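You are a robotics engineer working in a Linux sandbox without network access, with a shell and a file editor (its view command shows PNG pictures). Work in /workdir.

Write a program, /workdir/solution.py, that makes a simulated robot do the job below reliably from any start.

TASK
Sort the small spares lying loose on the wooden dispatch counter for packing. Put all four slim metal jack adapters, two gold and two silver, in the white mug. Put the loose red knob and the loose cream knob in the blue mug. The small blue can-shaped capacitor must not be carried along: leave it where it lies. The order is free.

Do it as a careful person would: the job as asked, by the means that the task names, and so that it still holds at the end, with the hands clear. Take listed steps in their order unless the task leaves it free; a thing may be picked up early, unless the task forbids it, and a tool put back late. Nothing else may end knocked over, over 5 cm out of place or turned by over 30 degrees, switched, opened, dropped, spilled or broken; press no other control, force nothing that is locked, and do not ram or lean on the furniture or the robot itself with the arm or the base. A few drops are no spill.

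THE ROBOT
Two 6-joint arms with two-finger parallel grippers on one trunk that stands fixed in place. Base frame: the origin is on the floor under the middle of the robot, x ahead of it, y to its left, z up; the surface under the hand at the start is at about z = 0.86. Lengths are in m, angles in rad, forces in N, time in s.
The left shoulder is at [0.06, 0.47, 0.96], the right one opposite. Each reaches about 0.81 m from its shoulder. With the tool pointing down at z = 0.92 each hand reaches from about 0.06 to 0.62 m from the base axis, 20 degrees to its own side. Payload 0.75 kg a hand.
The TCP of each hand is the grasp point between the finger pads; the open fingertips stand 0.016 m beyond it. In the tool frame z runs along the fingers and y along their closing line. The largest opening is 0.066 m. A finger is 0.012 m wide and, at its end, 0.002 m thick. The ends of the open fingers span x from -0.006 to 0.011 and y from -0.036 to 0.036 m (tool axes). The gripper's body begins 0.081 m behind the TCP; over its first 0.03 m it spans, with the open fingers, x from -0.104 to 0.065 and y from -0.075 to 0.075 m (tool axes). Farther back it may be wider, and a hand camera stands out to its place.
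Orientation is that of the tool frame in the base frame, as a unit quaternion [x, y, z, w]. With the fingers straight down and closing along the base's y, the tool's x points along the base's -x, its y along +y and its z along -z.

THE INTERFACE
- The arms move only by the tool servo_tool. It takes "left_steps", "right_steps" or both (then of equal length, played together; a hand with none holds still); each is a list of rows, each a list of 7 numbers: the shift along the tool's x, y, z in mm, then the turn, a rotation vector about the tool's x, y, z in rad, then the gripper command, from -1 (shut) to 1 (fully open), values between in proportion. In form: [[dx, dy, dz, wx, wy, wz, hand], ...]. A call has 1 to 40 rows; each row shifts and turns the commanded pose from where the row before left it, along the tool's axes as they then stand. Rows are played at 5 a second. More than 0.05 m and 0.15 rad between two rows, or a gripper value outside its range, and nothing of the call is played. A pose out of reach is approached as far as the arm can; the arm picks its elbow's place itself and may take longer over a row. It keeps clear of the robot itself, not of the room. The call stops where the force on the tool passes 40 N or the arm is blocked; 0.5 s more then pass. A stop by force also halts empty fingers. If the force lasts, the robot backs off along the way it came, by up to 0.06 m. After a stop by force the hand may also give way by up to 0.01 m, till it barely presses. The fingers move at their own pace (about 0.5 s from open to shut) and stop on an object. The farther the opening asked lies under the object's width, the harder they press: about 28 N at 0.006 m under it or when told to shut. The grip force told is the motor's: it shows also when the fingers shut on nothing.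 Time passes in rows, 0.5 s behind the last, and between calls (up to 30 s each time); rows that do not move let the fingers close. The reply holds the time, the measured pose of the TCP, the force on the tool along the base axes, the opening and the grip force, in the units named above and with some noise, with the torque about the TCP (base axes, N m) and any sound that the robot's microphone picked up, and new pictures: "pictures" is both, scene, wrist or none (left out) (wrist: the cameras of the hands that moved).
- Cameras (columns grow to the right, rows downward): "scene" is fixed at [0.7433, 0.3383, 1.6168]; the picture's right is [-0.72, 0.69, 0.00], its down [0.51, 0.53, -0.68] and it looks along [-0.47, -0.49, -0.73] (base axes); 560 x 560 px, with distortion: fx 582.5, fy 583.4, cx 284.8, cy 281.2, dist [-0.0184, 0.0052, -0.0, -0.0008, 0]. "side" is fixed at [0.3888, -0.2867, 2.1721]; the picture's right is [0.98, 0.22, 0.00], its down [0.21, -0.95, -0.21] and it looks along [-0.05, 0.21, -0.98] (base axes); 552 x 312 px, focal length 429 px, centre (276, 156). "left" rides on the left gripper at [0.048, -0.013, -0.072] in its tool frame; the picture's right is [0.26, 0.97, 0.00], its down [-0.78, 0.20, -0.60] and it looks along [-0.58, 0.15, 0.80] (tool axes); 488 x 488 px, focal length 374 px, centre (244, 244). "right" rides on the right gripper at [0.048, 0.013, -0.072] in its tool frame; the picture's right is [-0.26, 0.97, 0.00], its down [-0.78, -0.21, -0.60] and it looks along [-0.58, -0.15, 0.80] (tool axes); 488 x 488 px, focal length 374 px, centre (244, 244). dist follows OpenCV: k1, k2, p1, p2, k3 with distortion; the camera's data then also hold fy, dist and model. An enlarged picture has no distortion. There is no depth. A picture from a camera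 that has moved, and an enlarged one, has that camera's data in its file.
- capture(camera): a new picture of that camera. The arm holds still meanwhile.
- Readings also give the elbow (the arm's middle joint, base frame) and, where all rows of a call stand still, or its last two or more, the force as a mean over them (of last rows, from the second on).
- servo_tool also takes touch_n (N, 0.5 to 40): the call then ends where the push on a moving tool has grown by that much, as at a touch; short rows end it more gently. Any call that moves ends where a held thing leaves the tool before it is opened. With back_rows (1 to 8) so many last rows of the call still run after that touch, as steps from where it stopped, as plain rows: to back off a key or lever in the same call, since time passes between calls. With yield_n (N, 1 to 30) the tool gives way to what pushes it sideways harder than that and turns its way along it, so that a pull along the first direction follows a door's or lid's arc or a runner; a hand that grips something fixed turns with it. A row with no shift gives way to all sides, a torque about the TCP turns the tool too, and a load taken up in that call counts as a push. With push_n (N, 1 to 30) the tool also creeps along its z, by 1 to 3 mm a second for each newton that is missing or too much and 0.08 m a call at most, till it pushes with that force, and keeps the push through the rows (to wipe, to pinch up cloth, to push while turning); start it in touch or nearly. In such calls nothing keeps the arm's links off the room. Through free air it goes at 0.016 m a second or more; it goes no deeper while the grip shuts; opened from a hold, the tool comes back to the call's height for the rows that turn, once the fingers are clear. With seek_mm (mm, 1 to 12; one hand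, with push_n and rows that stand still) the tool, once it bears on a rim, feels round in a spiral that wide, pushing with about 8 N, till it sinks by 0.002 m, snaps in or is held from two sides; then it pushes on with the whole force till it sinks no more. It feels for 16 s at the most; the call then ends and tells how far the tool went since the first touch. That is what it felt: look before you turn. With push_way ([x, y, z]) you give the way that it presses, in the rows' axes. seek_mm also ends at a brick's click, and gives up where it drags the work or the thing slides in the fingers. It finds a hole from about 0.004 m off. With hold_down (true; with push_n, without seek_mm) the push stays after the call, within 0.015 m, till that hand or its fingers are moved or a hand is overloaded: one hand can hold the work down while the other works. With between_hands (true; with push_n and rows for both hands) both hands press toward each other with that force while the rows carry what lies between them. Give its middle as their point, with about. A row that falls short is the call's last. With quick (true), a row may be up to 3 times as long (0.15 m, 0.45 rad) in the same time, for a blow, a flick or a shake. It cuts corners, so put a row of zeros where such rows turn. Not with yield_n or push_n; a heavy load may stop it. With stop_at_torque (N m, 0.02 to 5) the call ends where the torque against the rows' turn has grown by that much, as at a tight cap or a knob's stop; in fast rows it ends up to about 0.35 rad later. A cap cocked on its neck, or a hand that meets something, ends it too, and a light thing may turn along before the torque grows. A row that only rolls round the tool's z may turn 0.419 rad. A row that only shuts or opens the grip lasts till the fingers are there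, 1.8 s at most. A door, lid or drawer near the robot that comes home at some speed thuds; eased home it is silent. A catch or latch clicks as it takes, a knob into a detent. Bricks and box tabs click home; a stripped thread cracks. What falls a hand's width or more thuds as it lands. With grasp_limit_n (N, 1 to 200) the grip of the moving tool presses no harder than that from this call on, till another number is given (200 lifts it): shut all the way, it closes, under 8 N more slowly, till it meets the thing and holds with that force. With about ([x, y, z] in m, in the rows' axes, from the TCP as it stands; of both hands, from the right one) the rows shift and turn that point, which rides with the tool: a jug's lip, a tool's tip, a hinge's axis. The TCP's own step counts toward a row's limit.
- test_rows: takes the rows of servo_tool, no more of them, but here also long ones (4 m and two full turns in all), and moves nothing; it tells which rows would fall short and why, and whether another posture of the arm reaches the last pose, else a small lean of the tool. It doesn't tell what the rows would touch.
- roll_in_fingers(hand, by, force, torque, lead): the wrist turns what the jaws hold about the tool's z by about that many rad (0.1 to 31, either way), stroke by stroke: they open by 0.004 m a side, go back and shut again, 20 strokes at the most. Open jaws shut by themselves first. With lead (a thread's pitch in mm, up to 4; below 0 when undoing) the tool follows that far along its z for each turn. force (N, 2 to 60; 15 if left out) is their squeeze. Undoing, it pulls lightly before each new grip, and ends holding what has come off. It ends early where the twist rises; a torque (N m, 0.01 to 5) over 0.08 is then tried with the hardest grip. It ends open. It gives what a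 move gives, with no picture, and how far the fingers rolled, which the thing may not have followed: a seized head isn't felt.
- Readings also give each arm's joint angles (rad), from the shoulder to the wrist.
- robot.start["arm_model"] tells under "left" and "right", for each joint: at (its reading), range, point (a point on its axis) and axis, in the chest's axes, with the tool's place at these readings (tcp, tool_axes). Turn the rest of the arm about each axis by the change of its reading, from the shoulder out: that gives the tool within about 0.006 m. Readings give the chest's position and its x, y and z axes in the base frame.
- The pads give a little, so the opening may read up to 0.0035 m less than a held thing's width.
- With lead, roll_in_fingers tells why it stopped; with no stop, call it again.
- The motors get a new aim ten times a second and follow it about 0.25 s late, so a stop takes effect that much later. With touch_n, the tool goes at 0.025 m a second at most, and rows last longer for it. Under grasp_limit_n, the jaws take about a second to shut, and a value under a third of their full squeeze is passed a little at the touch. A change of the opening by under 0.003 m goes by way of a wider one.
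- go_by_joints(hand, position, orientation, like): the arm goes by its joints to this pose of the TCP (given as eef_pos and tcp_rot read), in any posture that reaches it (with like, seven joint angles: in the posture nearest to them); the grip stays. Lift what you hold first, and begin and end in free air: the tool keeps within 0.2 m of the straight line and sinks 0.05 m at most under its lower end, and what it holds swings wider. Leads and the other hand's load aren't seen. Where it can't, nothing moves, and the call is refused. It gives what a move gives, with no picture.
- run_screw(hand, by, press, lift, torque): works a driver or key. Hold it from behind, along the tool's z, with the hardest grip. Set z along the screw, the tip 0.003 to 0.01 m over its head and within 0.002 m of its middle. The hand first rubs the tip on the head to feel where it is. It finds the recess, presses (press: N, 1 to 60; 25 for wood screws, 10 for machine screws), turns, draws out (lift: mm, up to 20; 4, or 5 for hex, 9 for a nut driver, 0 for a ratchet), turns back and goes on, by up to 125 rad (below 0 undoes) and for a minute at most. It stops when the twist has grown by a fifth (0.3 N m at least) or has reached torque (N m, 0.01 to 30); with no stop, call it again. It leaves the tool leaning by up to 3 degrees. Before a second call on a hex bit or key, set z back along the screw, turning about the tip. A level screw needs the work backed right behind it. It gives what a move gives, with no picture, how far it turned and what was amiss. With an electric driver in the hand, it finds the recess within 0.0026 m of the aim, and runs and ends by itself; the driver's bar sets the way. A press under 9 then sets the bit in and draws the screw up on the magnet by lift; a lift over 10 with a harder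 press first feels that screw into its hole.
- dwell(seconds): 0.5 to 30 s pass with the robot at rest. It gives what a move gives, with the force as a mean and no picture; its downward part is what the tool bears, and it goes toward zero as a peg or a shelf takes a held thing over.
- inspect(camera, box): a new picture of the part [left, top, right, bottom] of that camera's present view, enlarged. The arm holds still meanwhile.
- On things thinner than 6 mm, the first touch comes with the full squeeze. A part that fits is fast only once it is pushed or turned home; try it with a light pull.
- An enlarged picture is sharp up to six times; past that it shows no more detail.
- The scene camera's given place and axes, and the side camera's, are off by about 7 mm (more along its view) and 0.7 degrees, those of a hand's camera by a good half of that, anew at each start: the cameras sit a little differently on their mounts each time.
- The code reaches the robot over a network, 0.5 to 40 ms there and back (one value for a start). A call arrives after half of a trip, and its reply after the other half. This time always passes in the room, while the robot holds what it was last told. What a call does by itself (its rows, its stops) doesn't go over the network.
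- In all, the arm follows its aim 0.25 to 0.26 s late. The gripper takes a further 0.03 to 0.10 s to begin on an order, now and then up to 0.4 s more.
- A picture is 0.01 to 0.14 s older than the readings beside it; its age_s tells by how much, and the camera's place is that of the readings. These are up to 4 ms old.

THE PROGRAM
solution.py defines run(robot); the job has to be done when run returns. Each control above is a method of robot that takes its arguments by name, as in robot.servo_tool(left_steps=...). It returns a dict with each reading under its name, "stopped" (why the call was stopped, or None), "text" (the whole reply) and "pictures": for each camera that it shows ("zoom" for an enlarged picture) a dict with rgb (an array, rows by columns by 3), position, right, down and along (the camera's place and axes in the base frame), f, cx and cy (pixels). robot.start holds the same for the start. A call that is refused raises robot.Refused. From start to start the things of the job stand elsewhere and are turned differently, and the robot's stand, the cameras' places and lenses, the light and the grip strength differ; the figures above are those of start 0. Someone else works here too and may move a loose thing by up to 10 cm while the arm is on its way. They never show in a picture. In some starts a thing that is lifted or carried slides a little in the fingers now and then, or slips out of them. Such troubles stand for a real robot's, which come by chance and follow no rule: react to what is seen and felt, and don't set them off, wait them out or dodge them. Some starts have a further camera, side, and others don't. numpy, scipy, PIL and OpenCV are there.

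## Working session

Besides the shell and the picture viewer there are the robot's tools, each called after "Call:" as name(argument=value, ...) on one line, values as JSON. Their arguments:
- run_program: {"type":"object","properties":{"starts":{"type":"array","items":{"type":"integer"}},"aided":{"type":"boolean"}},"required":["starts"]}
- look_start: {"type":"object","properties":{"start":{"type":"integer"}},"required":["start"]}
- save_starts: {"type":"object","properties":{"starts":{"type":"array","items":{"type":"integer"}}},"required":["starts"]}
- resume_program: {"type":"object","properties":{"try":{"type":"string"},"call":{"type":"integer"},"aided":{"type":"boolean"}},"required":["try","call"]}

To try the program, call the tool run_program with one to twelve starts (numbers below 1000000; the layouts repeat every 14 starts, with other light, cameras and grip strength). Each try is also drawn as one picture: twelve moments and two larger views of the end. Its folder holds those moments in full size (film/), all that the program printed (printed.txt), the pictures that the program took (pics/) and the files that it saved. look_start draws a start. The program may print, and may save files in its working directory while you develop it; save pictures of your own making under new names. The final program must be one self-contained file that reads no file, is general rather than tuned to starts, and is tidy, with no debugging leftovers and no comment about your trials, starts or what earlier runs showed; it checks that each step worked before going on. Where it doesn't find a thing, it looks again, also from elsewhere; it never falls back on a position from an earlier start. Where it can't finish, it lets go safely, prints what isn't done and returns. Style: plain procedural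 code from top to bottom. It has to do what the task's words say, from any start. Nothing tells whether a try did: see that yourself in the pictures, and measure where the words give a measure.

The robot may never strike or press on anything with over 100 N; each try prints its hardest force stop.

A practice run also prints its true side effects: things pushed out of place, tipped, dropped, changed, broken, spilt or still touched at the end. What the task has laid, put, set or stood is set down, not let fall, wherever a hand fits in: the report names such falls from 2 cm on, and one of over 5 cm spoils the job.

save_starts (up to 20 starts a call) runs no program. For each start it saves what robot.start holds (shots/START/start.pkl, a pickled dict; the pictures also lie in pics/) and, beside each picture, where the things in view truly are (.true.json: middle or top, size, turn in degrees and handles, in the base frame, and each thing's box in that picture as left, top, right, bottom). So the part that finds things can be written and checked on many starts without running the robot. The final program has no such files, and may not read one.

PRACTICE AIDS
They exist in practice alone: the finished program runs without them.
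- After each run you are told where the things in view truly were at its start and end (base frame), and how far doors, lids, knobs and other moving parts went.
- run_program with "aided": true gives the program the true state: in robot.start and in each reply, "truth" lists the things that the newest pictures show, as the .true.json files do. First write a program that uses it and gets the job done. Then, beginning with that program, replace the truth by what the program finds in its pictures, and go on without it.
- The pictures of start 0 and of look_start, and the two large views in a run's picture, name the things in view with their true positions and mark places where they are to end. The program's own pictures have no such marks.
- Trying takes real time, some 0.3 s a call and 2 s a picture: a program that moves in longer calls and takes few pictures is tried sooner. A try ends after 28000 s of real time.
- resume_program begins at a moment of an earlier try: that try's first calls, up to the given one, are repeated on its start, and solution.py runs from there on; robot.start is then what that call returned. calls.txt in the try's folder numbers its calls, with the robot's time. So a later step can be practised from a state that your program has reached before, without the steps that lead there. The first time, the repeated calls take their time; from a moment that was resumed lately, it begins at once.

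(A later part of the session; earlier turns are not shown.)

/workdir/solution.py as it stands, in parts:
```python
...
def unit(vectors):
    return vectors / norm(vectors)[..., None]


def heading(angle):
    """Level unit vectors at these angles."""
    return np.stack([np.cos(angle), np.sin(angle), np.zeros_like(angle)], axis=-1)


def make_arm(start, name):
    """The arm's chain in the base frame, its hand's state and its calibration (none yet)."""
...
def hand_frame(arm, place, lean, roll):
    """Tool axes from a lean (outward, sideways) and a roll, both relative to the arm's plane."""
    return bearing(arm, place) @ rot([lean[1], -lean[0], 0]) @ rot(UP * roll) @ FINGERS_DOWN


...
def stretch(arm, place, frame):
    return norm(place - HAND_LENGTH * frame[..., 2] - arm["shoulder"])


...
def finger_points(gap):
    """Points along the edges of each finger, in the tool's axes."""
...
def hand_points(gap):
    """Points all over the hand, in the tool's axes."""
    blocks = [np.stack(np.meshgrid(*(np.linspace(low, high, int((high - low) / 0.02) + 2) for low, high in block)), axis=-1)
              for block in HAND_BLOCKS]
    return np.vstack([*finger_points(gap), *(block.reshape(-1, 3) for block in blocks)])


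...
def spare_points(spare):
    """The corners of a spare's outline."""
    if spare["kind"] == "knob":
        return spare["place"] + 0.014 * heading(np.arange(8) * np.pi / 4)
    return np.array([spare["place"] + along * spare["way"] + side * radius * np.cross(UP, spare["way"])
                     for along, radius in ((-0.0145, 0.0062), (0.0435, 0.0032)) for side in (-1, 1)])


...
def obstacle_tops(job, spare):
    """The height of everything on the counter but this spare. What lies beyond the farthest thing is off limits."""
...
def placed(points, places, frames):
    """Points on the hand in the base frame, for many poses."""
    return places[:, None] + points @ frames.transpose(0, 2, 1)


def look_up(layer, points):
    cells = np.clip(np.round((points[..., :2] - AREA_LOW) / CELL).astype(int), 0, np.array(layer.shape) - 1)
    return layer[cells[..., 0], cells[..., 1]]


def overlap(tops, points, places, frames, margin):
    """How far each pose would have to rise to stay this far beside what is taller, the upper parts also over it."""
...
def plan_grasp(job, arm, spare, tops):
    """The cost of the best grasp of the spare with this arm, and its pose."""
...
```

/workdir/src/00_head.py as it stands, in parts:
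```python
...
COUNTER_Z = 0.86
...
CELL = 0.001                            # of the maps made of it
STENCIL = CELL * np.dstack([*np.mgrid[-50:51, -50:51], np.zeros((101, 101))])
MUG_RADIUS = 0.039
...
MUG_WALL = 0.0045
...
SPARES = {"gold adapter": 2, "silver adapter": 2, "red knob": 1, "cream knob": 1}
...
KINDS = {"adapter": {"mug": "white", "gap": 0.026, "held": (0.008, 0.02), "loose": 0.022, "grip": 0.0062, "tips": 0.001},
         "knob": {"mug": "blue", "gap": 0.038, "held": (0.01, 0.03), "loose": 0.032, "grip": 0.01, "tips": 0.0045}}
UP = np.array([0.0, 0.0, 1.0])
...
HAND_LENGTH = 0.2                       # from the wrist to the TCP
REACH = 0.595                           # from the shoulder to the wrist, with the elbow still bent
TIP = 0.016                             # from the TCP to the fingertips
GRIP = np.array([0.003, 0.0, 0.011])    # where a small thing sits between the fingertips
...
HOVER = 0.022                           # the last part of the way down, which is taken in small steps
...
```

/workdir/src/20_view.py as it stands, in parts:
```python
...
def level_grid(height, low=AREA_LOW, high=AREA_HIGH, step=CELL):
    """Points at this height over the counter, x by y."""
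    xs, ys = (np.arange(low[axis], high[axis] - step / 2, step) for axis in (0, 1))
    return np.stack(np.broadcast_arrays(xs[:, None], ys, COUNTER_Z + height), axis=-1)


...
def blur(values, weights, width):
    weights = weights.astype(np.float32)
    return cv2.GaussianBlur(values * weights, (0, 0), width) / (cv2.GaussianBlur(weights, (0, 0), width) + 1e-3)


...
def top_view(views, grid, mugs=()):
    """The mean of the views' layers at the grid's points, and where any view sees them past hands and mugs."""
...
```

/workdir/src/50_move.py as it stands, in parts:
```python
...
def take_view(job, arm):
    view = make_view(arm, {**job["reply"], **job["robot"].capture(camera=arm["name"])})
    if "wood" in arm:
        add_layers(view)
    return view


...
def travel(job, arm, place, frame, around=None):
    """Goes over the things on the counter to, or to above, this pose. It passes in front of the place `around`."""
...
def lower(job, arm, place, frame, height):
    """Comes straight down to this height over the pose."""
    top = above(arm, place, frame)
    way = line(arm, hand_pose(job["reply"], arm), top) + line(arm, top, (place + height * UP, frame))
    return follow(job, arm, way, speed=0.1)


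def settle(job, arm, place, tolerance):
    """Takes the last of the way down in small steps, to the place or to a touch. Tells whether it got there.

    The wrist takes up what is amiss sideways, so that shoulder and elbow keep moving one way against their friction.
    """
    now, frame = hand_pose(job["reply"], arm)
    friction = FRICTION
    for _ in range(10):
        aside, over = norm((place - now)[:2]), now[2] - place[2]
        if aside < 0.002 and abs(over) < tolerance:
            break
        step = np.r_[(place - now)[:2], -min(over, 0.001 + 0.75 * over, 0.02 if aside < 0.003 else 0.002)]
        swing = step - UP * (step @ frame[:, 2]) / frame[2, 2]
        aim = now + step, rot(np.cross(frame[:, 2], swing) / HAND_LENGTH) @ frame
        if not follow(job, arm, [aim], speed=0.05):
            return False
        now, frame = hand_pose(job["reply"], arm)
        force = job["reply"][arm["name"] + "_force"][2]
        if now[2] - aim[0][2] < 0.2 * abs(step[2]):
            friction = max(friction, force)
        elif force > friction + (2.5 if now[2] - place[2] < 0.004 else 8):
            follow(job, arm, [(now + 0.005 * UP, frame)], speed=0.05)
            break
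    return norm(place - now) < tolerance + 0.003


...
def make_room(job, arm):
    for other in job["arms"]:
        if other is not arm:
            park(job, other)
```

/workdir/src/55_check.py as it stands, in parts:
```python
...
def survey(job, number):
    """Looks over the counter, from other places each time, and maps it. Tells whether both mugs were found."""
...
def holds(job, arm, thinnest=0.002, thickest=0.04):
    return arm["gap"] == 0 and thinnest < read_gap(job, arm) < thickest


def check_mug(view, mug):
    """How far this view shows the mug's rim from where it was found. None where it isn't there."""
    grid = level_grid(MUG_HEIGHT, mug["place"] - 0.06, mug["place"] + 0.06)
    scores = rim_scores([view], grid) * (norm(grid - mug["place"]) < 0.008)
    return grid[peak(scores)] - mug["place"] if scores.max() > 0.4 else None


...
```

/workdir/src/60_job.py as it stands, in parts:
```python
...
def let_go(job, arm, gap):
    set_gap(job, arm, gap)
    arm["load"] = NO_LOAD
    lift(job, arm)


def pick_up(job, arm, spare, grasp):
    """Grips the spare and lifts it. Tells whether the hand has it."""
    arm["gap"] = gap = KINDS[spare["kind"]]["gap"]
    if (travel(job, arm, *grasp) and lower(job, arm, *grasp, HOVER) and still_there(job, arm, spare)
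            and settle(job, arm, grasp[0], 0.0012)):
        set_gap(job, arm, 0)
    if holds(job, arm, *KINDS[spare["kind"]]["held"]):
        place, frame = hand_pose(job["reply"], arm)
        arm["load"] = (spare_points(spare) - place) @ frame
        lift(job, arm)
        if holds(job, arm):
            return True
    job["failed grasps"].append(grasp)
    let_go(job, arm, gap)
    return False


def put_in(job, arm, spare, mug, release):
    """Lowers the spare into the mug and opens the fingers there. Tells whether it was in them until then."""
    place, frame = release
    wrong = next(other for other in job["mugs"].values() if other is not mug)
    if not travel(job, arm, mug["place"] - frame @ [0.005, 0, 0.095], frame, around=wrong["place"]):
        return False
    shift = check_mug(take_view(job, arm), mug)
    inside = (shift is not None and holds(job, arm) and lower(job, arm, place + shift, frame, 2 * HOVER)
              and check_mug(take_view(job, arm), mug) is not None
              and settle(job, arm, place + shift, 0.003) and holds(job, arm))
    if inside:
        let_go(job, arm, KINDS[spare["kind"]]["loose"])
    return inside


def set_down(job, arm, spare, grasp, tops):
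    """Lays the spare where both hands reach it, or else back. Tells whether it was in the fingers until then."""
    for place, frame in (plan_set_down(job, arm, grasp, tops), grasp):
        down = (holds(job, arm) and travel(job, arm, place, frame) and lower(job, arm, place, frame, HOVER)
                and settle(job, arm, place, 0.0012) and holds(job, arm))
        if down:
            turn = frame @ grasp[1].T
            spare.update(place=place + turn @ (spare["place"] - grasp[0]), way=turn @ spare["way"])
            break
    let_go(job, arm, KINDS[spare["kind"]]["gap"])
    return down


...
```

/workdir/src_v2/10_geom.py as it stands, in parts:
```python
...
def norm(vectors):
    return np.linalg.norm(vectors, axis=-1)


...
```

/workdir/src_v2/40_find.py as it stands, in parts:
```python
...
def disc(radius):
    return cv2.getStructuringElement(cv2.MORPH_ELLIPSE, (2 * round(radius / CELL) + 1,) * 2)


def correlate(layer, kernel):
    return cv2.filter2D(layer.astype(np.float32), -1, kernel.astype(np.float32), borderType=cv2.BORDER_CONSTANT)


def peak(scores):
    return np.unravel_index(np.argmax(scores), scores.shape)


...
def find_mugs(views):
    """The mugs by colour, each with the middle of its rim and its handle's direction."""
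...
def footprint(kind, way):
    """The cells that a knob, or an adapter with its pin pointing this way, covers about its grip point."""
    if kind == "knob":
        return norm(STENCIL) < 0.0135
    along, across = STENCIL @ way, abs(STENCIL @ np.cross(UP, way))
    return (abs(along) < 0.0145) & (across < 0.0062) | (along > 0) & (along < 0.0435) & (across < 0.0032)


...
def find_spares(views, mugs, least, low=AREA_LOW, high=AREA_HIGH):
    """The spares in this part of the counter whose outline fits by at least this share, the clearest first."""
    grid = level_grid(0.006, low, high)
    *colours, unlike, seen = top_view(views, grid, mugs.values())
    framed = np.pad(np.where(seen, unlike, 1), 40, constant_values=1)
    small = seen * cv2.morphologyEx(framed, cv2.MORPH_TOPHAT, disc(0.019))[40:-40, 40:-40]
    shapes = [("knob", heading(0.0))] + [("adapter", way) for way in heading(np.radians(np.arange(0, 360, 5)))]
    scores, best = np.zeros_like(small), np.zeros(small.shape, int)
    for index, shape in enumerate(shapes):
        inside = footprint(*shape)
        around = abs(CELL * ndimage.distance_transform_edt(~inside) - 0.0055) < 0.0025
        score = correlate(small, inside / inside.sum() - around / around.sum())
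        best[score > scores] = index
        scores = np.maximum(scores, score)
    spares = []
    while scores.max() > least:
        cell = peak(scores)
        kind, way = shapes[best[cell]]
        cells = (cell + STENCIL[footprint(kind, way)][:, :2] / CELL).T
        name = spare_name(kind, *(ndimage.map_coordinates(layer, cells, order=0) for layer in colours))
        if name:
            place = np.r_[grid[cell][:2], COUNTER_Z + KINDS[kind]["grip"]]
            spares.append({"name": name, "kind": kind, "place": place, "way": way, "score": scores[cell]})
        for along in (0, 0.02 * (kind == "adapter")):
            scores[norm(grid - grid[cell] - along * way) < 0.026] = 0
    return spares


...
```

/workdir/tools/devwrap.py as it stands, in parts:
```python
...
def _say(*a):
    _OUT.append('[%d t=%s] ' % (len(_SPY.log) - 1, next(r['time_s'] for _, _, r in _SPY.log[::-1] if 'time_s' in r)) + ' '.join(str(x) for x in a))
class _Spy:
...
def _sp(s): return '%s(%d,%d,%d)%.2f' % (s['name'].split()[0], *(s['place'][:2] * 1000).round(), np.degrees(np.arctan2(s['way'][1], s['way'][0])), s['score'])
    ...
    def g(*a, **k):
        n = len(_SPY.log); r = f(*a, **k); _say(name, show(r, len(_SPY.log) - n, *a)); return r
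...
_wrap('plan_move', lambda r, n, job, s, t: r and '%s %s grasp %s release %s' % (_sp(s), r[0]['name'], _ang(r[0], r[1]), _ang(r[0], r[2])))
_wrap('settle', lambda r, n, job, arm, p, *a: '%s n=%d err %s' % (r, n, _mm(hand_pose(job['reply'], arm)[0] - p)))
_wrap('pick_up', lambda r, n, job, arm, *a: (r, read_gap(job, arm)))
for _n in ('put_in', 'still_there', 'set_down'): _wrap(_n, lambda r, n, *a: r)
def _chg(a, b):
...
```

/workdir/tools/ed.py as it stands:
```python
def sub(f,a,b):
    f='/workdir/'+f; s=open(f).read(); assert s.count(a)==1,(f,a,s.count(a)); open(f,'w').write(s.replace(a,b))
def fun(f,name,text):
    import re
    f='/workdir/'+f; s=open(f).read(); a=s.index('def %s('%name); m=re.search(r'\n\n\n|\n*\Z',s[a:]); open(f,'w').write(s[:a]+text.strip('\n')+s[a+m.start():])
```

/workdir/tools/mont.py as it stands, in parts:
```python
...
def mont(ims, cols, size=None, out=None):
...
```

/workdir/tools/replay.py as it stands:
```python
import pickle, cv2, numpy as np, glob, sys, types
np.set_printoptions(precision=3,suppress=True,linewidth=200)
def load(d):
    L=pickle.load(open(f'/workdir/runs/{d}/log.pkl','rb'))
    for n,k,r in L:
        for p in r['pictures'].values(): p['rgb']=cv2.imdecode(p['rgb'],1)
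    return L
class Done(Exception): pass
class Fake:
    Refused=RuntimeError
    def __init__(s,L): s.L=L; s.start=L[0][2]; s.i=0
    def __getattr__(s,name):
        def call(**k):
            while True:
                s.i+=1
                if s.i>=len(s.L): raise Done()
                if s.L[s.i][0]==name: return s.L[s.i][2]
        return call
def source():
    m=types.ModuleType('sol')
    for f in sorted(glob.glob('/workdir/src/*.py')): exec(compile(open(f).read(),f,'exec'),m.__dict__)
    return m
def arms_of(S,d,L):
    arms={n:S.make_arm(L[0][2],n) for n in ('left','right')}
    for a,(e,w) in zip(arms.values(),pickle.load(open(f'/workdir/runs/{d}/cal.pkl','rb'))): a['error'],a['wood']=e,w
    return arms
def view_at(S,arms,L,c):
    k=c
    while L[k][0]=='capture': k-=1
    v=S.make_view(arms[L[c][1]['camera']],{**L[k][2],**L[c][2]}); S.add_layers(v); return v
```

View /workdir/view/a.png

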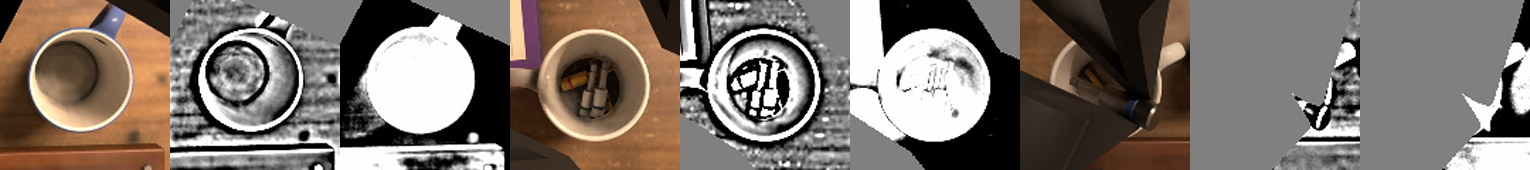

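```bash
cd /workdir; python3 - <<'E'
import sys; sys.path.insert(0,'/workdir/tools')
from ed import *
fun('src/40_find.py','rim_scores','''
def rim_scores(views, grid):
    """How well a mug's bright rim, or its inner half, fits about each of the grid's points, from -1 to 1."""
    _, _, bright, _, seen = top_view(views, grid)
    ridge = seen * np.clip((bright - blur(bright, seen, 3)) / 0.1, -1, 1)
    rings = [abs(norm(STENCIL) - MUG_RADIUS + share * MUG_WALL) < 0.0008 for share in (0.5, 0.8)]
    return np.max([correlate(ridge, ring) / np.maximum(correlate(seen, ring), 0.35 * ring.sum()) for ring in rings], 0)
''')
E
cat >> tools/replay.py <<'E'
def surveys(S,d):
    import re
    L=load(d); arms=arms_of(S,d,L); out=[]
    for l in open(f'/workdir/runs/{d}/dev.txt'):
        m=re.match(r'\[(\d+) .*\] find_mugs',l)
        if m: out.append([view_at(S,arms,L,c) for c in [c for c in range(int(m[1])+1) if L[c][0]=='capture'][-14:]])
    return out
E
cat > /tmp/a.py <<'E'
import sys; sys.path.insert(0,'/workdir/tools')
from replay import *; from mont import mont
S=source(); ims=[]
for d in sorted(glob.glob('/workdir/runs/010*')+glob.glob('/workdir/runs/008*')):
    name=d.split('/')[-1]; V=surveys(S,name); v=V[-1]; g=S.level_grid(S.MUG_HEIGHT); sc=S.rim_scores(v,g); o=[]
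    for k in range(3):
        p=g[S.peak(sc)]; o.append('%.2f(%.2f)'%(sc.max(),S.top_view(v,S.level_grid(.01,p-.02,p+.02))[0].mean())); sc[S.norm(g-p)<.07]=0
    print(name,*o)
    if name in('010_start74','010_start79'):
        v=V[1] if name[-1]=='4' else V[2]
        mugs=S.find_mugs(v); g=S.level_grid(.006); r,y,b,u,seen=S.top_view(v,g,mugs.values())
        fr=np.pad(np.where(seen,u,1),40,constant_values=1); sm=seen*cv2.morphologyEx(fr,cv2.MORPH_TOPHAT,S.disc(.019))[40:-40,40:-40]
        rgb=np.clip(110*np.exp(np.dstack([b+r+.3,b,b-y-.4])),0,255).astype('u1')
        ims+=[rgb[::-1,::-1],(np.dstack([sm,u,~seen])*255).astype('u1')[::-1,::-1]]
mont(ims,2,(736,384),'view/a.png')
E
python3 /tmp/a.py
```

```text
008_start57 1.00(-0.67) 0.92(-0.16) 0.51(-0.21)
008_start58 1.00(-0.59) 0.85(-0.14) 0.57(-0.13)
008_start59 1.00(-0.69) 0.95(-0.15) 0.64(-0.14)
008_start60 1.00(-0.61) 0.90(-0.14) 0.50(-0.20)
008_start61 0.98(-0.54) 0.84(-0.12) 0.51(-0.21)
008_start62 1.00(-0.69) 0.95(-0.16) 0.59(-0.21)
008_start63 1.00(-0.58) 0.93(-0.15) 0.71(-0.20)
008_start65 1.00(-0.64) 0.94(-0.16) 0.54(-0.03)
010_start66 1.00(-0.63) 0.96(-0.16) 0.61(0.02)
010_start74 1.00(-0.64) 0.87(-0.12) 0.63(0.01)
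010_start79 1.00(-0.61) 0.99(-0.13) 0.53(0.18)
010_start80 1.00(-0.61) 0.92(-0.15) 0.54(-0.18)
010_start86 1.00(-0.58) 0.94(-0.14) 0.51(-0.22)
010_start88 1.00(-0.58) 0.92(-0.13) 0.59(-0.21)
010_start89 1.00(-0.61) 0.91(-0.11) 0.70(-0.22)
010_start92 1.00(-0.51) 0.85(-0.16) 0.63(0.00)
010_start97 0.99(-0.73) 0.85(-0.17) 0.63(-0.22)
010_start98 1.00(-0.63) 0.97(-0.16) 0.47(0.02)
```

View /workdir/view/a.png

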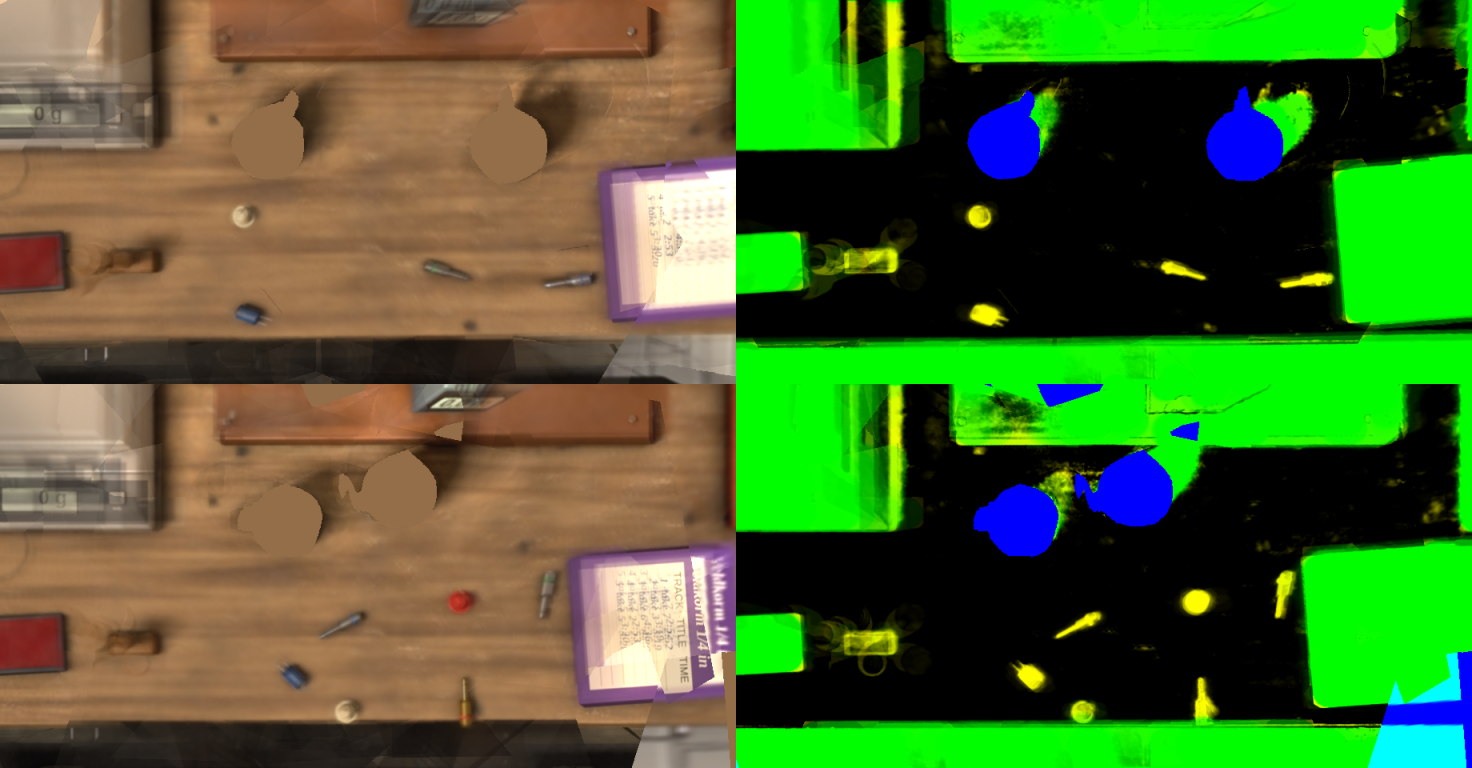

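```bash
cd /workdir; cat > /tmp/a.py <<'E'
import sys; sys.path.insert(0,'/workdir/tools')
from replay import *; from mont import mont
from scipy import ndimage
S=source(); ims=[]
for d in sorted(glob.glob('/workdir/runs/010*')+glob.glob('/workdir/runs/008*'))[::2]:
    name=d.split('/')[-1]; v=surveys(S,name)[0]; mugs=S.find_mugs(v)
    g=S.level_grid(.0); r,y,b,u,seen=S.top_view(v,g,mugs.values()); m=mugs['white']['place']
    z=ndimage.binary_erosion(seen,iterations=5)&(S.norm((g-m)[...,:2])<.11)&(g[...,0]>m[0]-.01)&(g[...,0]<.645)&(g[...,1]<m[1])
    print(name,v[0]['arm']['wood'],*['| %d'%k.sum()+' r%.2f y%.2f'%(np.median(r[k]),np.median(y[k])) for k in (z&(abs(b-x)<.15) for x in (-.4,-.7,-1,-1.3,-1.6)) if k.sum()>5])
E
python3 /tmp/a.py
```

```text
008_start57 [0.412 0.556 4.116] | 1587 r0.03 y0.07 | 2150 r0.07 y0.15 | 787 r0.12 y0.24
008_start59 [0.368 0.557 4.122] | 1120 r0.04 y0.08 | 1388 r0.09 y0.17 | 1384 r0.13 y0.25 | 21 r0.18 y0.24
008_start61 [0.409 0.626 4.136] | 788 r0.05 y0.09 | 2559 r0.10 y0.17 | 68 r0.12 y0.18
008_start63 [0.383 0.54  4.361] | 219 r0.01 y0.08 | 408 r0.05 y0.18 | 84 r0.07 y0.22
010_start66 [0.413 0.53  4.35 ] | 1065 r0.02 y0.06 | 2185 r0.05 y0.15 | 158 r0.06 y0.18
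010_start79 [0.389 0.507 4.189] | 1272 r0.02 y0.05 | 2273 r0.07 y0.16 | 138 r0.10 y0.22
010_start86 [0.377 0.556 4.274] | 1052 r0.04 y0.08 | 2116 r0.10 y0.19 | 713 r0.12 y0.22
010_start89 [0.375 0.535 4.035] | 831 r0.05 y0.08 | 2430 r0.08 y0.14
010_start97 [0.423 0.55  4.115] | 1259 r0.03 y0.05 | 1386 r0.07 y0.13 | 893 r0.11 y0.20 | 26 r0.14 y0.19
```

```bash
cd /workdir; python3 - <<'E'
import sys; sys.path.insert(0,'/workdir/tools')
from ed import *
sub('src/00_head.py','REACH = 0.595 ','REACH = 0.585 ')
fun('src/55_check.py','still_there','''
def still_there(job, arm, place, cells):
    """Whether the hand's camera shows more than bare wood in these cells about the place."""
    *_, unlike, seen = top_view([take_view(job, arm)], place + STENCIL)
    return unlike[cells & seen].sum() >= 0.35 * (cells & seen).sum()
''')
sub('src/60_job.py','''    if (travel(job, arm, *grasp) and lower(job, arm, *grasp, HOVER) and still_there(job, arm, spare)
            and settle(job, arm, grasp[0], 0.0012)):
''','''    body = footprint(spare["kind"], spare["way"]) & (norm(STENCIL) < 0.014)
    if (travel(job, arm, *grasp) and lower(job, arm, *grasp, HOVER) and still_there(job, arm, spare["place"], body)
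            and settle(job, arm, grasp[0], 0.0012) < 0.0045):
''')
sub('src/60_job.py','''              and check_mug(take_view(job, arm), mug) is not None
              and settle(job, arm, place + shift, 0.003) and holds(job, arm))''','''              and still_there(job, arm, mug["place"] + shift, norm(STENCIL) < 0.032)
              and settle(job, arm, place + shift, 0.003) < 0.008 and holds(job, arm))''')
sub('src/60_job.py','settle(job, arm, place, 0.0012) and holds','settle(job, arm, place, 0.0012) < 0.015 and holds')
sub('src/50_move.py','to the place or to a touch. Tells whether it got there.','to the place or to a touch. Tells how far off it ends.')
sub('src/50_move.py','''[aim], speed=0.05):
            return False''','''[aim], speed=0.05):
            return np.inf''')
sub('src/50_move.py','return norm(place - now) < tolerance + 0.003','return norm(place - now)')
sub('src/40_find.py','''    spares = []
    while scores.max() > least:''','''    scores *= cv2.dilate(cv2.erode((seen & (unlike < 0.25)).astype(np.uint8), disc(0.008)), disc(0.04))
    spares = []
    while scores.max() > least:''')
sub('tools/devwrap.py',"'%s n=%d err %s' % (r, n,","'%s n=%d err %s' % (r < 0.0045, n,")
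E
cat > tools/scramble.py <<'E'


_job_run = _run
def _run(robot):
    job = {"robot": robot, "reply": robot.start, "arms": [make_arm(robot.start, name) for name in ("left", "right")],
           "calibrated": False, "to do": dict(SPARES), "spares": [], "failed grasps": [], "idle": 0}
    survey(job, 0)
    seed = int(abs(robot.start['left_eef_pos'][0]) * 1e4 + abs(robot.start['right_eef_pos'][1]) * 1e4); rng = np.random.default_rng(seed)
    grid = level_grid(0); last = None
    modes = list(rng.permutation(_MODES))
    for spare in list(job['spares']):
        mode = modes.pop()
        heights = job['heights'].copy()
        for m in job['mugs'].values():
            d = norm((grid - m['place'])[..., :2])
            job['heights'][(d < 0.05) | (d < 0.12) & (grid[..., 0] > m['place'][0] - 0.02) & (grid[..., 1] < m['place'][1] + 0.06) & (job['inland'] < 0.33)] = 0
        tops = obstacle_tops(job, spare)
        cost, grasp, arm = min(((*plan_grasp(job, a, spare, tops), a) for a in job['arms']), key=lambda o: o[0] + 10 * norm(o[2]['shoulder'] - spare['place']))
        if cost > 12: continue
        load = (spare_points(spare) - grasp[0]) @ grasp[1]
        room = CELL * ndimage.distance_transform_edt((tops < COUNTER_Z + 0.005) & (job['inland'] > 0.02))
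        n = 6000
        if mode == 'shadow':
            m = min(job['mugs'].values(), key=lambda m: norm(m['place'] - arm['shoulder']))
            xy = m['place'][:2] + [0.02, -0.065] + rng.normal(0, 0.01, (n, 2))
        elif mode == 'mug':
            m = min(job['mugs'].values(), key=lambda m: norm(m['place'] - arm['shoulder']))
            xy = m['place'][:2] + heading(rng.uniform(1.5, 4.7, n))[:, :2] * rng.uniform(0.045, 0.085, (n, 1))
        elif mode == 'near':
            xy = spare['place'][:2] + rng.normal(0, 0.06, (n, 2))
        else:
            xy = spare['place'][:2] + rng.normal(0, 0.04, (n, 2))
        pts = np.column_stack([xy, np.full(n, spare['place'][2] + 0.004)])
        tilt = 0.9 if mode == 'drop' else 0.5
        frames = np.array([hand_frame(arm, p, (rng.uniform(0.7 if mode == 'drop' else 0, tilt), rng.uniform(-.35, .35)), rng.uniform(-2.6, 2.6)) for p in pts])
        places = pts - frames @ GRIP; gap = KINDS[spare['kind']]['loose']
        lowest = placed(np.vstack([load - 0.0, *finger_points(gap)]), places, frames)[..., 2]
        lowest[:, :len(load)] -= KINDS[spare['kind']]['grip']
        places[:, 2] += COUNTER_Z + 0.002 - lowest.min(1) + (0.06 if mode == 'drop' else 0)
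        dense = np.vstack([load, (load + np.roll(load, 2, 0)) / 2])
        clear = look_up(room, placed(dense, places, frames)).min(1)
        ok = (overlap(tops, hand_points(gap), places, frames, 0.002) < 0) & (clear > 0.001) & (stretch(arm, places + HOVER * UP, frames) < REACH) & (look_up(job['inland'], places) > 0.06)
        if not ok.any():
            _say('SCRAMBLE none', spare['name'], mode); continue
        score = np.where(ok, {'shadow': 0 * clear, 'mug': clear, 'near': clear, 'drop': -clear}[mode] + places[:, 2] * (mode != 'drop'), np.inf)
        place, frame = places[score.argmin()], frames[score.argmin()]
        make_room(job, arm)
        if not pick_up(job, arm, spare, grasp): break
        travel(job, arm, place, frame) and lower(job, arm, place, frame, HOVER) and settle(job, arm, place, 0.0012)
        let_go(job, arm, gap)
        turn = frame @ grasp[1].T
        spare.update(place=place + turn @ (spare["place"] - grasp[0]), way=unit((turn @ spare["way"]) * [1, 1, 0]))
        _say('SCRAMBLE', mode, _sp(spare))
    _say('SCRAMBLED')
    robot.start = {**robot.start, **job['reply']}
    _job_run(robot)
_MODES = ['shadow', 'shadow', 'mug', 'near', 'near', 'drop']
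E
cat > tools/build.sh <<'E'
#!/bin/bash
cd /workdir; cat src/*.py > solution.py; [ -n "$1" ] && cat tools/devwrap.py >> solution.py; [ "$1" = scramble ] && cat tools/scramble.py >> solution.py; python3 -m py_compile solution.py; rm -rf __pycache__; wc -l solution.py
E
tools/build.sh scramble
export OMP_NUM_THREADS=1 OPENBLAS_NUM_THREADS=1; (timeout 560 python3 tools/t_mc.py 1 260 0.012 1 spare > /tmp/o1 2>&1 & timeout 560 python3 tools/t_mc.py 2 195 0.012 1 mug > /tmp/o2 2>&1; wait); cat /tmp/o1 /tmp/o2
```

```text
1027 solution.py
01 silver adapter [ 0.574 -0.328] clear 0.030 [999, 50]
fails 1 of 260 sampled 260 plans w/ overlap [0.   0.03]
fails 0 of 195 sampled 195 plans w/ overlap []
```

Call:
run_program(starts=[101,102,103,104,110], aided=true)

```text
start 101: the program ran to its end; ended at 579 s after 324 calls; force stops 0; side effects: none; picture: runs/011_start101/film.png
truly, at the start (base frame, m): jack adapter middle [0.349, -0.144, 0.866], turned 41.0 degrees; mug middle [0.57, -0.25, 0.907], turned 96.0 degrees; jack adapter middle [0.35, -0.295, 0.866], turned 107.0 degrees; jack adapter middle [0.353, -0.226, 0.866], turned 90.0 degrees; jack adapter middle [0.397, -0.061, 0.866], turned 135.0 degrees; spare knob middle [0.436, -0.201, 0.869], turned -14.0 degrees; mug middle [0.576, -0.068, 0.907], turned 2.0 degrees; spare knob middle [0.464, -0.028, 0.869], turned 54.0 degrees; capacitor middle [0.368, 0.014, 0.869], turned 97.0 degrees; tape box middle [0.43, -0.425, 0.87], turned 94.0 degrees; ink pad middle [0.41, 0.37, 0.866], turned 93.0 degrees; dispatch card middle [0.41, 0.65, 0.86], turned 90.0 degrees; rubber stamp middle [0.41, 0.23, 0.896], turned 90.0 degrees; wrapper power switch middle [0.537, -0.56, 0.899],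 turned to -0.0 degrees (shut 0.0, open 38.0); scale tare button middle [0.584, 0.25, 0.909], slid to -0.0 (shut 0.0, open 0.004)
truly, at the end (base frame, m): jack adapter middle [0.571, -0.26, 0.885], turned -94.0 degrees; mug middle [0.57, -0.25, 0.907], turned 96.0 degrees; jack adapter middle [0.575, -0.256, 0.873], turned -104.0 degrees; jack adapter middle [0.564, -0.277, 0.873], turned 56.0 degrees; jack adapter middle [0.572, -0.268, 0.875], turned -123.0 degrees; spare knob middle [0.551, -0.072, 0.876], turned -45.0 degrees; mug middle [0.576, -0.068, 0.907], turned 2.0 degrees; spare knob middle [0.572, -0.056, 0.876], turned 78.0 degrees; capacitor middle [0.368, 0.014, 0.869], turned 97.0 degrees; tape box middle [0.43, -0.425, 0.87], turned 94.0 degrees; ink pad middle [0.41, 0.37, 0.866], turned 93.0 degrees; dispatch card middle [0.41, 0.65, 0.86], turned 90.0 degrees; compact disc case middle [0.43, -0.67, 0.865], turned 100.0 degrees; wrapper power switch middle [0.537, -0.56, 0.899], turned to -0.0 degrees (shut 0.0, open 38.0); wrapper seal button middle [0.546, -0.62, 0.903], slid to -0.0 (shut 0.0, open 0.004); rubber stamp middle [0.41, 0.23, 0.896], turned 90.0 degrees
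truly, parts that move: wrapper power switch turns from 0 (shut) to 38 (open) degrees: -0 at the start, -0 to -0 on the way, -0 at the end; scale tare button slides from 0 (shut) to 4 (open) mm: -0 at the start, -0 to -0 on the way, -0 at the end; top label drawer slides from 0 (shut) to 368 (open) mm: 0 at the start, 0 to 0 on the way, 0 at the end; rewinder feed reel turns from 0 (shut) to 360 (open) degrees: 0 at the start, 0 to 0 on the way, 0 at the end; rewinder crank turns from 0 (shut) to 360 (open) degrees: 0 at the start, 0 to 0 on the way, 0 at the end; shrink wrapper hood turns from 0 (shut) to 70 (open) degrees: -0 at the start, -0 to -0 on the way, -0 at the end; mailer cupboard door turns from 0 (shut) to 105 (open) degrees: 0 at the start, 0 to 0 on the way, 0 at the end; top shirt drawer slides from 0 (shut) to 368 (open) mm: 0 at the start, 0 to 0 on the way, 0 at the end

start 102: the program ran to its end; ended at 776 s after 434 calls; force stops 0; side effects: mug white was pushed out of place; picture: runs/011_start102/film.png
truly, at the start (base frame, m): jack adapter middle [0.453, -0.157, 0.866], turned 29.0 degrees; mug middle [0.571, -0.243, 0.907], turned 0.0 degrees; jack adapter middle [0.395, -0.163, 0.866], turned -17.0 degrees; jack adapter middle [0.468, -0.214, 0.866], turned 69.0 degrees; jack adapter middle [0.331, -0.245, 0.866], turned -171.0 degrees; spare knob middle [0.347, -0.088, 0.869], turned 49.0 degrees; mug middle [0.573, 0.047, 0.907], turned -35.0 degrees; spare knob middle [0.467, 0.091, 0.869], turned -129.0 degrees; capacitor middle [0.34, 0.078, 0.869], turned 159.0 degrees; tape box middle [0.43, -0.453, 0.87], turned 94.0 degrees; ink pad middle [0.41, 0.37, 0.866], turned 93.0 degrees; dispatch card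 middle [0.41, 0.65, 0.86], turned 90.0 degrees; rubber stamp middle [0.41, 0.23, 0.896], turned 90.0 degrees; rewinder crank middle [0.736, -0.31, 1.015], turned to 0.0 degrees (shut 0.0, open 360.0); scale tare button middle [0.584, 0.25, 0.909], slid to -0.0 (shut 0.0, open 0.004); compact disc case middle [0.43, -0.67, 0.865], turned 100.0 degrees
truly, at the end (base frame, m): jack adapter middle [0.568, -0.298, 0.885], turned 151.0 degrees; mug middle [0.593, -0.309, 0.907], turned 0.0 degrees; jack adapter middle [0.59, -0.31, 0.883], turned -43.0 degrees; jack adapter middle [0.577, -0.305, 0.873], turned 61.0 degrees; jack adapter middle [0.569, -0.312, 0.883], turned -58.0 degrees; spare knob middle [0.581, -0.328, 0.876], turned 20.0 degrees; mug middle [0.573, 0.047, 0.907], turned -35.0 degrees; spare knob middle [0.567, 0.063, 0.878], turned -174.0 degrees; capacitor middle [0.34, 0.078, 0.869], turned 159.0 degrees; tape box middle [0.43, -0.453, 0.87], turned 94.0 degrees; ink pad middle [0.41, 0.37, 0.866], turned 93.0 degrees; dispatch card middle [0.41, 0.65, 0.86], turned 90.0 degrees; compact disc case middle [0.43, -0.67, 0.865], turned 100.0 degrees; wrapper power switch middle [0.537, -0.56, 0.899], turned to -0.0 degrees (shut 0.0, open 38.0); wrapper seal button middle [0.546, -0.62, 0.903], slid to -0.0 (shut 0.0, open 0.004); rubber stamp middle [0.41, 0.23, 0.896], turned 90.0 degrees
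truly, parts that move: rewinder crank turns from 0 (shut) to 360 (open) degrees: 0 at the start, 0 to 0 on the way, 0 at the end; scale tare button slides from 0 (shut) to 4 (open) mm: -0 at the start, -0 to -0 on the way, -0 at the end; top label drawer slides from 0 (shut) to 368 (open) mm: 0 at the start, 0 to 0 on the way, 0 at the end; printer print button slides from 0 (shut) to 4 (open) mm: -0 at the start, -0 to -0 on the way, -0 at the end; rewinder feed reel turns from 0 (shut) to 360 (open) degrees: 0 at the start, 0 to 0 on the way, 0 at the end; top shirt drawer slides from 0 (shut) to 368 (open) mm: 0 at the start, 0 to 0 on the way, 0 at the end; wrapper power switch turns from 0 (shut) to 38 (open) degrees: -0 at the start, -0 to -0 on the way, -0 at the end; wrapper seal button slides from 0 (shut) to 4 (open) mm: -0 at the start, -0 to -0 on the way, -0 at the end
Not done: 1 x red knob not seen to arrive in its mug.

start 103: the program ran to its end; ended at 523 s after 302 calls; force stops 0; side effects: none; picture: runs/011_start103/film.png
truly, at the start (base frame, m): jack adapter middle [0.373, -0.196, 0.866], turned 119.0 degrees; mug middle [0.57, -0.293, 0.907], turned -90.0 degrees; jack adapter middle [0.42, -0.301, 0.866], turned 61.0 degrees; jack adapter middle [0.336, -0.286, 0.866], turned 144.0 degrees; jack adapter middle [0.394, -0.07, 0.866], turned 33.0 degrees; spare knob middle [0.444, -0.157, 0.869], turned -60.0 degrees; mug middle [0.565, 0.031, 0.907], turned 147.0 degrees; spare knob middle [0.424, 0.099, 0.869], turned -147.0 degrees; capacitor middle [0.4, 0.01, 0.869], turned 30.0 degrees; ink pad middle [0.41, 0.37, 0.866], turned 93.0 degrees; tape box middle [0.43, -0.472, 0.87], turned 94.0 degrees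; dispatch card middle [0.41, 0.65, 0.86], turned 90.0 degrees; rubber stamp middle [0.41, 0.23, 0.896], turned 90.0 degrees; scale tare button middle [0.584, 0.25, 0.909], slid to -0.0 (shut 0.0, open 0.004); printer print button middle [0.715, 0.635, 0.974], slid to -0.0 (shut 0.0, open 0.004); parcel scale middle [0.71, 0.35, 0.887], turned -90.0 degrees
truly, at the end (base frame, m): jack adapter middle [0.57, -0.274, 0.876], turned 128.0 degrees; mug middle [0.57, -0.292, 0.907], turned -91.0 degrees; jack adapter middle [0.574, -0.271, 0.888], turned -106.0 degrees; jack adapter middle [0.561, -0.266, 0.873], turned -48.0 degrees; jack adapter middle [0.573, -0.286, 0.873], turned -73.0 degrees; spare knob middle [0.593, 0.035, 0.876], turned 145.0 degrees; mug middle [0.565, 0.031, 0.907], turned 147.0 degrees; spare knob middle [0.579, 0.01, 0.878], turned -11.0 degrees; capacitor middle [0.4, 0.009, 0.869], turned 32.0 degrees; tape box middle [0.43, -0.472, 0.87], turned 94.0 degrees; ink pad middle [0.41, 0.37, 0.866], turned 93.0 degrees; dispatch card middle [0.41, 0.65, 0.86], turned 90.0 degrees; compact disc case middle [0.43, -0.67, 0.865], turned 100.0 degrees; wrapper power switch middle [0.537, -0.56, 0.899], turned to -0.0 degrees (shut 0.0, open 38.0); rubber stamp middle [0.41, 0.23, 0.896], turned 90.0 degrees; wrapper seal button middle [0.546, -0.62, 0.903], slid to -0.0 (shut 0.0, open 0.004)
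truly, parts that move: scale tare button slides from 0 (shut) to 4 (open) mm: -0 at the start, -0 to -0 on the way, -0 at the end; printer print button slides from 0 (shut) to 4 (open) mm: -0 at the start, -0 to -0 on the way, -0 at the end; top label drawer slides from 0 (shut) to 368 (open) mm: 0 at the start, 0 to 0 on the way, 0 at the end; rewinder feed reel turns from 0 (shut) to 360 (open) degrees: 0 at the start, 0 to 0 on the way, 0 at the end; rewinder crank turns from 0 (shut) to 360 (open) degrees: 0 at the start, 0 to 0 on the way, 0 at the end; top shirt drawer slides from 0 (shut) to 368 (open) mm: 0 at the start, 0 to 0 on the way, 0 at the end; shrink wrapper hood turns from 0 (shut) to 70 (open) degrees: -0 at the start, -0 to -0 on the way, -0 at the end; wrapper power switch turns from 0 (shut) to 38 (open) degrees: -0 at the start, -0 to -0 on the way, -0 at the end

start 104: the program ran to its end; ended at 549 s after 316 calls; force stops 0; side effects: none; picture: runs/011_start104/film.png
truly, at the start (base frame, m): jack adapter middle [0.471, -0.192, 0.866], turned -25.0 degrees; mug middle [0.554, -0.213, 0.907], turned 105.0 degrees; jack adapter middle [0.361, -0.33, 0.866], turned -18.0 degrees; jack adapter middle [0.334, -0.234, 0.866], turned -178.0 degrees; jack adapter middle [0.384, -0.103, 0.866], turned 166.0 degrees; spare knob middle [0.475, -0.04, 0.869], turned -40.0 degrees; mug middle [0.576, -0.052, 0.907], turned -38.0 degrees; spare knob middle [0.428, 0.124, 0.869], turned -115.0 degrees; capacitor middle [0.42, 0.033, 0.869], turned 113.0 degrees; ink pad middle [0.41, 0.37, 0.866], turned 93.0 degrees; dispatch card middle [0.41, 0.65, 0.86], turned 90.0 degrees; rubber stamp middle [0.41, 0.23, 0.896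], turned 90.0 degrees; scale tare button middle [0.584, 0.25, 0.909], slid to -0.0 (shut 0.0, open 0.004); printer print button middle [0.715, 0.635, 0.974], slid to -0.0 (shut 0.0, open 0.004); tape box middle [0.43, -0.479, 0.87], turned 94.0 degrees; parcel scale middle [0.71, 0.35, 0.887], turned -90.0 degrees
truly, at the end (base frame, m): jack adapter middle [0.556, -0.228, 0.877], turned 11.0 degrees; mug middle [0.556, -0.211, 0.907], turned 106.0 degrees; jack adapter middle [0.553, -0.229, 0.892], turned -158.0 degrees; jack adapter middle [0.561, -0.24, 0.873], turned -86.0 degrees; jack adapter middle [0.569, -0.228, 0.88], turned -177.0 degrees; spare knob middle [0.544, -0.04, 0.878], turned 79.0 degrees; mug middle [0.576, -0.052, 0.907], turned -38.0 degrees; spare knob middle [0.573, -0.057, 0.876], turned -105.0 degrees; capacitor middle [0.42, 0.033, 0.869], turned 113.0 degrees; tape box middle [0.43, -0.479, 0.87], turned 94.0 degrees; ink pad middle [0.41, 0.37, 0.866], turned 93.0 degrees; dispatch card middle [0.41, 0.65, 0.86], turned 90.0 degrees; compact disc case middle [0.43, -0.67, 0.865], turned 100.0 degrees; wrapper power switch middle [0.537, -0.56, 0.899], turned to -0.0 degrees (shut 0.0, open 38.0); wrapper seal button middle [0.546, -0.62, 0.903], slid to -0.0 (shut 0.0, open 0.004); rubber stamp middle [0.41, 0.23, 0.896], turned 90.0 degrees
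truly, parts that move: scale tare button slides from 0 (shut) to 4 (open) mm: -0 at the start, -0 to -0 on the way, -0 at the end; printer print button slides from 0 (shut) to 4 (open) mm: -0 at the start, -0 to -0 on the way, -0 at the end; top label drawer slides from 0 (shut) to 368 (open) mm: 0 at the start, 0 to 0 on the way, 0 at the end; rewinder feed reel turns from 0 (shut) to 360 (open) degrees: 0 at the start, 0 to 0 on the way, 0 at the end; top shirt drawer slides from 0 (shut) to 368 (open) mm: 0 at the start, 0 to 0 on the way, 0 at the end; rewinder crank turns from 0 (shut) to 360 (open) degrees: 0 at the start, 0 to 0 on the way, 0 at the end; shrink wrapper hood turns from 0 (shut) to 70 (open) degrees: -0 at the start, -0 to -0 on the way, -0 at the end; wrapper power switch turns from 0 (shut) to 38 (open) degrees: -0 at the start, -0 to -0 on the way, -0 at the end

start 110: the program ran to its end; ended at 1171 s after 710 calls; force stops 0; side effects: none; picture: runs/011_start110/film.png
truly, at the start (base frame, m): jack adapter middle [0.506, -0.11, 0.866], turned -180.0 degrees; mug middle [0.57, -0.23, 0.907], turned -90.0 degrees; jack adapter middle [0.345, -0.227, 0.866], turned 68.0 degrees; jack adapter middle [0.428, -0.181, 0.866], turned 106.0 degrees; jack adapter middle [0.356, -0.022, 0.866], turned -46.0 degrees; spare knob middle [0.428, -0.012, 0.869], turned 24.0 degrees; mug middle [0.553, 0.032, 0.907], turned 94.0 degrees; spare knob middle [0.468, 0.062, 0.869], turned -138.0 degrees; capacitor middle [0.36, 0.037, 0.869], turned 118.0 degrees; rubber stamp middle [0.41, 0.23, 0.896], turned 90.0 degrees; tape box middle [0.43, -0.409, 0.87], turned 94.0 degrees; scale tare button middle [0.584, 0.25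, 0.909], slid to -0.0 (shut 0.0, open 0.004); ink pad middle [0.41, 0.37, 0.866], turned 93.0 degrees
truly, at the end (base frame, m): jack adapter middle [0.57, -0.198, 0.884], turned -108.0 degrees; mug middle [0.57, -0.23, 0.907], turned -90.0 degrees; jack adapter middle [0.568, -0.213, 0.873], turned -97.0 degrees; jack adapter middle [0.556, -0.209, 0.881], turned 155.0 degrees; jack adapter middle [0.428, 0.078, 0.866], turned -125.0 degrees; spare knob middle [0.567, 0.013, 0.876], turned 36.0 degrees; mug middle [0.553, 0.032, 0.907], turned 94.0 degrees; spare knob middle [0.539, 0.006, 0.876], turned -92.0 degrees; capacitor middle [0.36, 0.037, 0.869], turned 118.0 degrees; tape box middle [0.43, -0.409, 0.87], turned 94.0 degrees; ink pad middle [0.41, 0.37, 0.866], turned 93.0 degrees; dispatch card middle [0.41, 0.65, 0.86], turned 90.0 degrees; compact disc case middle [0.43, -0.67, 0.865], turned 100.0 degrees; wrapper power switch middle [0.537, -0.56, 0.899], turned to -0.0 degrees (shut 0.0, open 38.0); wrapper seal button middle [0.546, -0.62, 0.903], slid to -0.0 (shut 0.0, open 0.004); rubber stamp middle [0.41, 0.23, 0.896], turned 90.0 degrees
truly, parts that move: scale tare button slides from 0 (shut) to 4 (open) mm: -0 at the start, -0 to -0 on the way, -0 at the end; wrapper power switch turns from 0 (shut) to 38 (open) degrees: -0 at the start, -0 to -0 on the way, -0 at the end; top label drawer slides from 0 (shut) to 368 (open) mm: 0 at the start, 0 to 0 on the way, 0 at the end; printer print button slides from 0 (shut) to 4 (open) mm: -0 at the start, -0 to -0 on the way, -0 at the end; rewinder feed reel turns from 0 (shut) to 360 (open) degrees: 0 at the start, 0 to 0 on the way, 0 at the end; top shirt drawer slides from 0 (shut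) to 368 (open) mm: 0 at the start, 0 to 0 on the way, 0 at the end; rewinder crank turns from 0 (shut) to 360 (open) degrees: 0 at the start, 0 to 0 on the way, 0 at the end; shrink wrapper hood turns from 0 (shut) to 70 (open) degrees: -0 at the start, -0 to -0 on the way, -0 at the end
Not done: 1 x silver adapter not seen to arrive in its mug.
```

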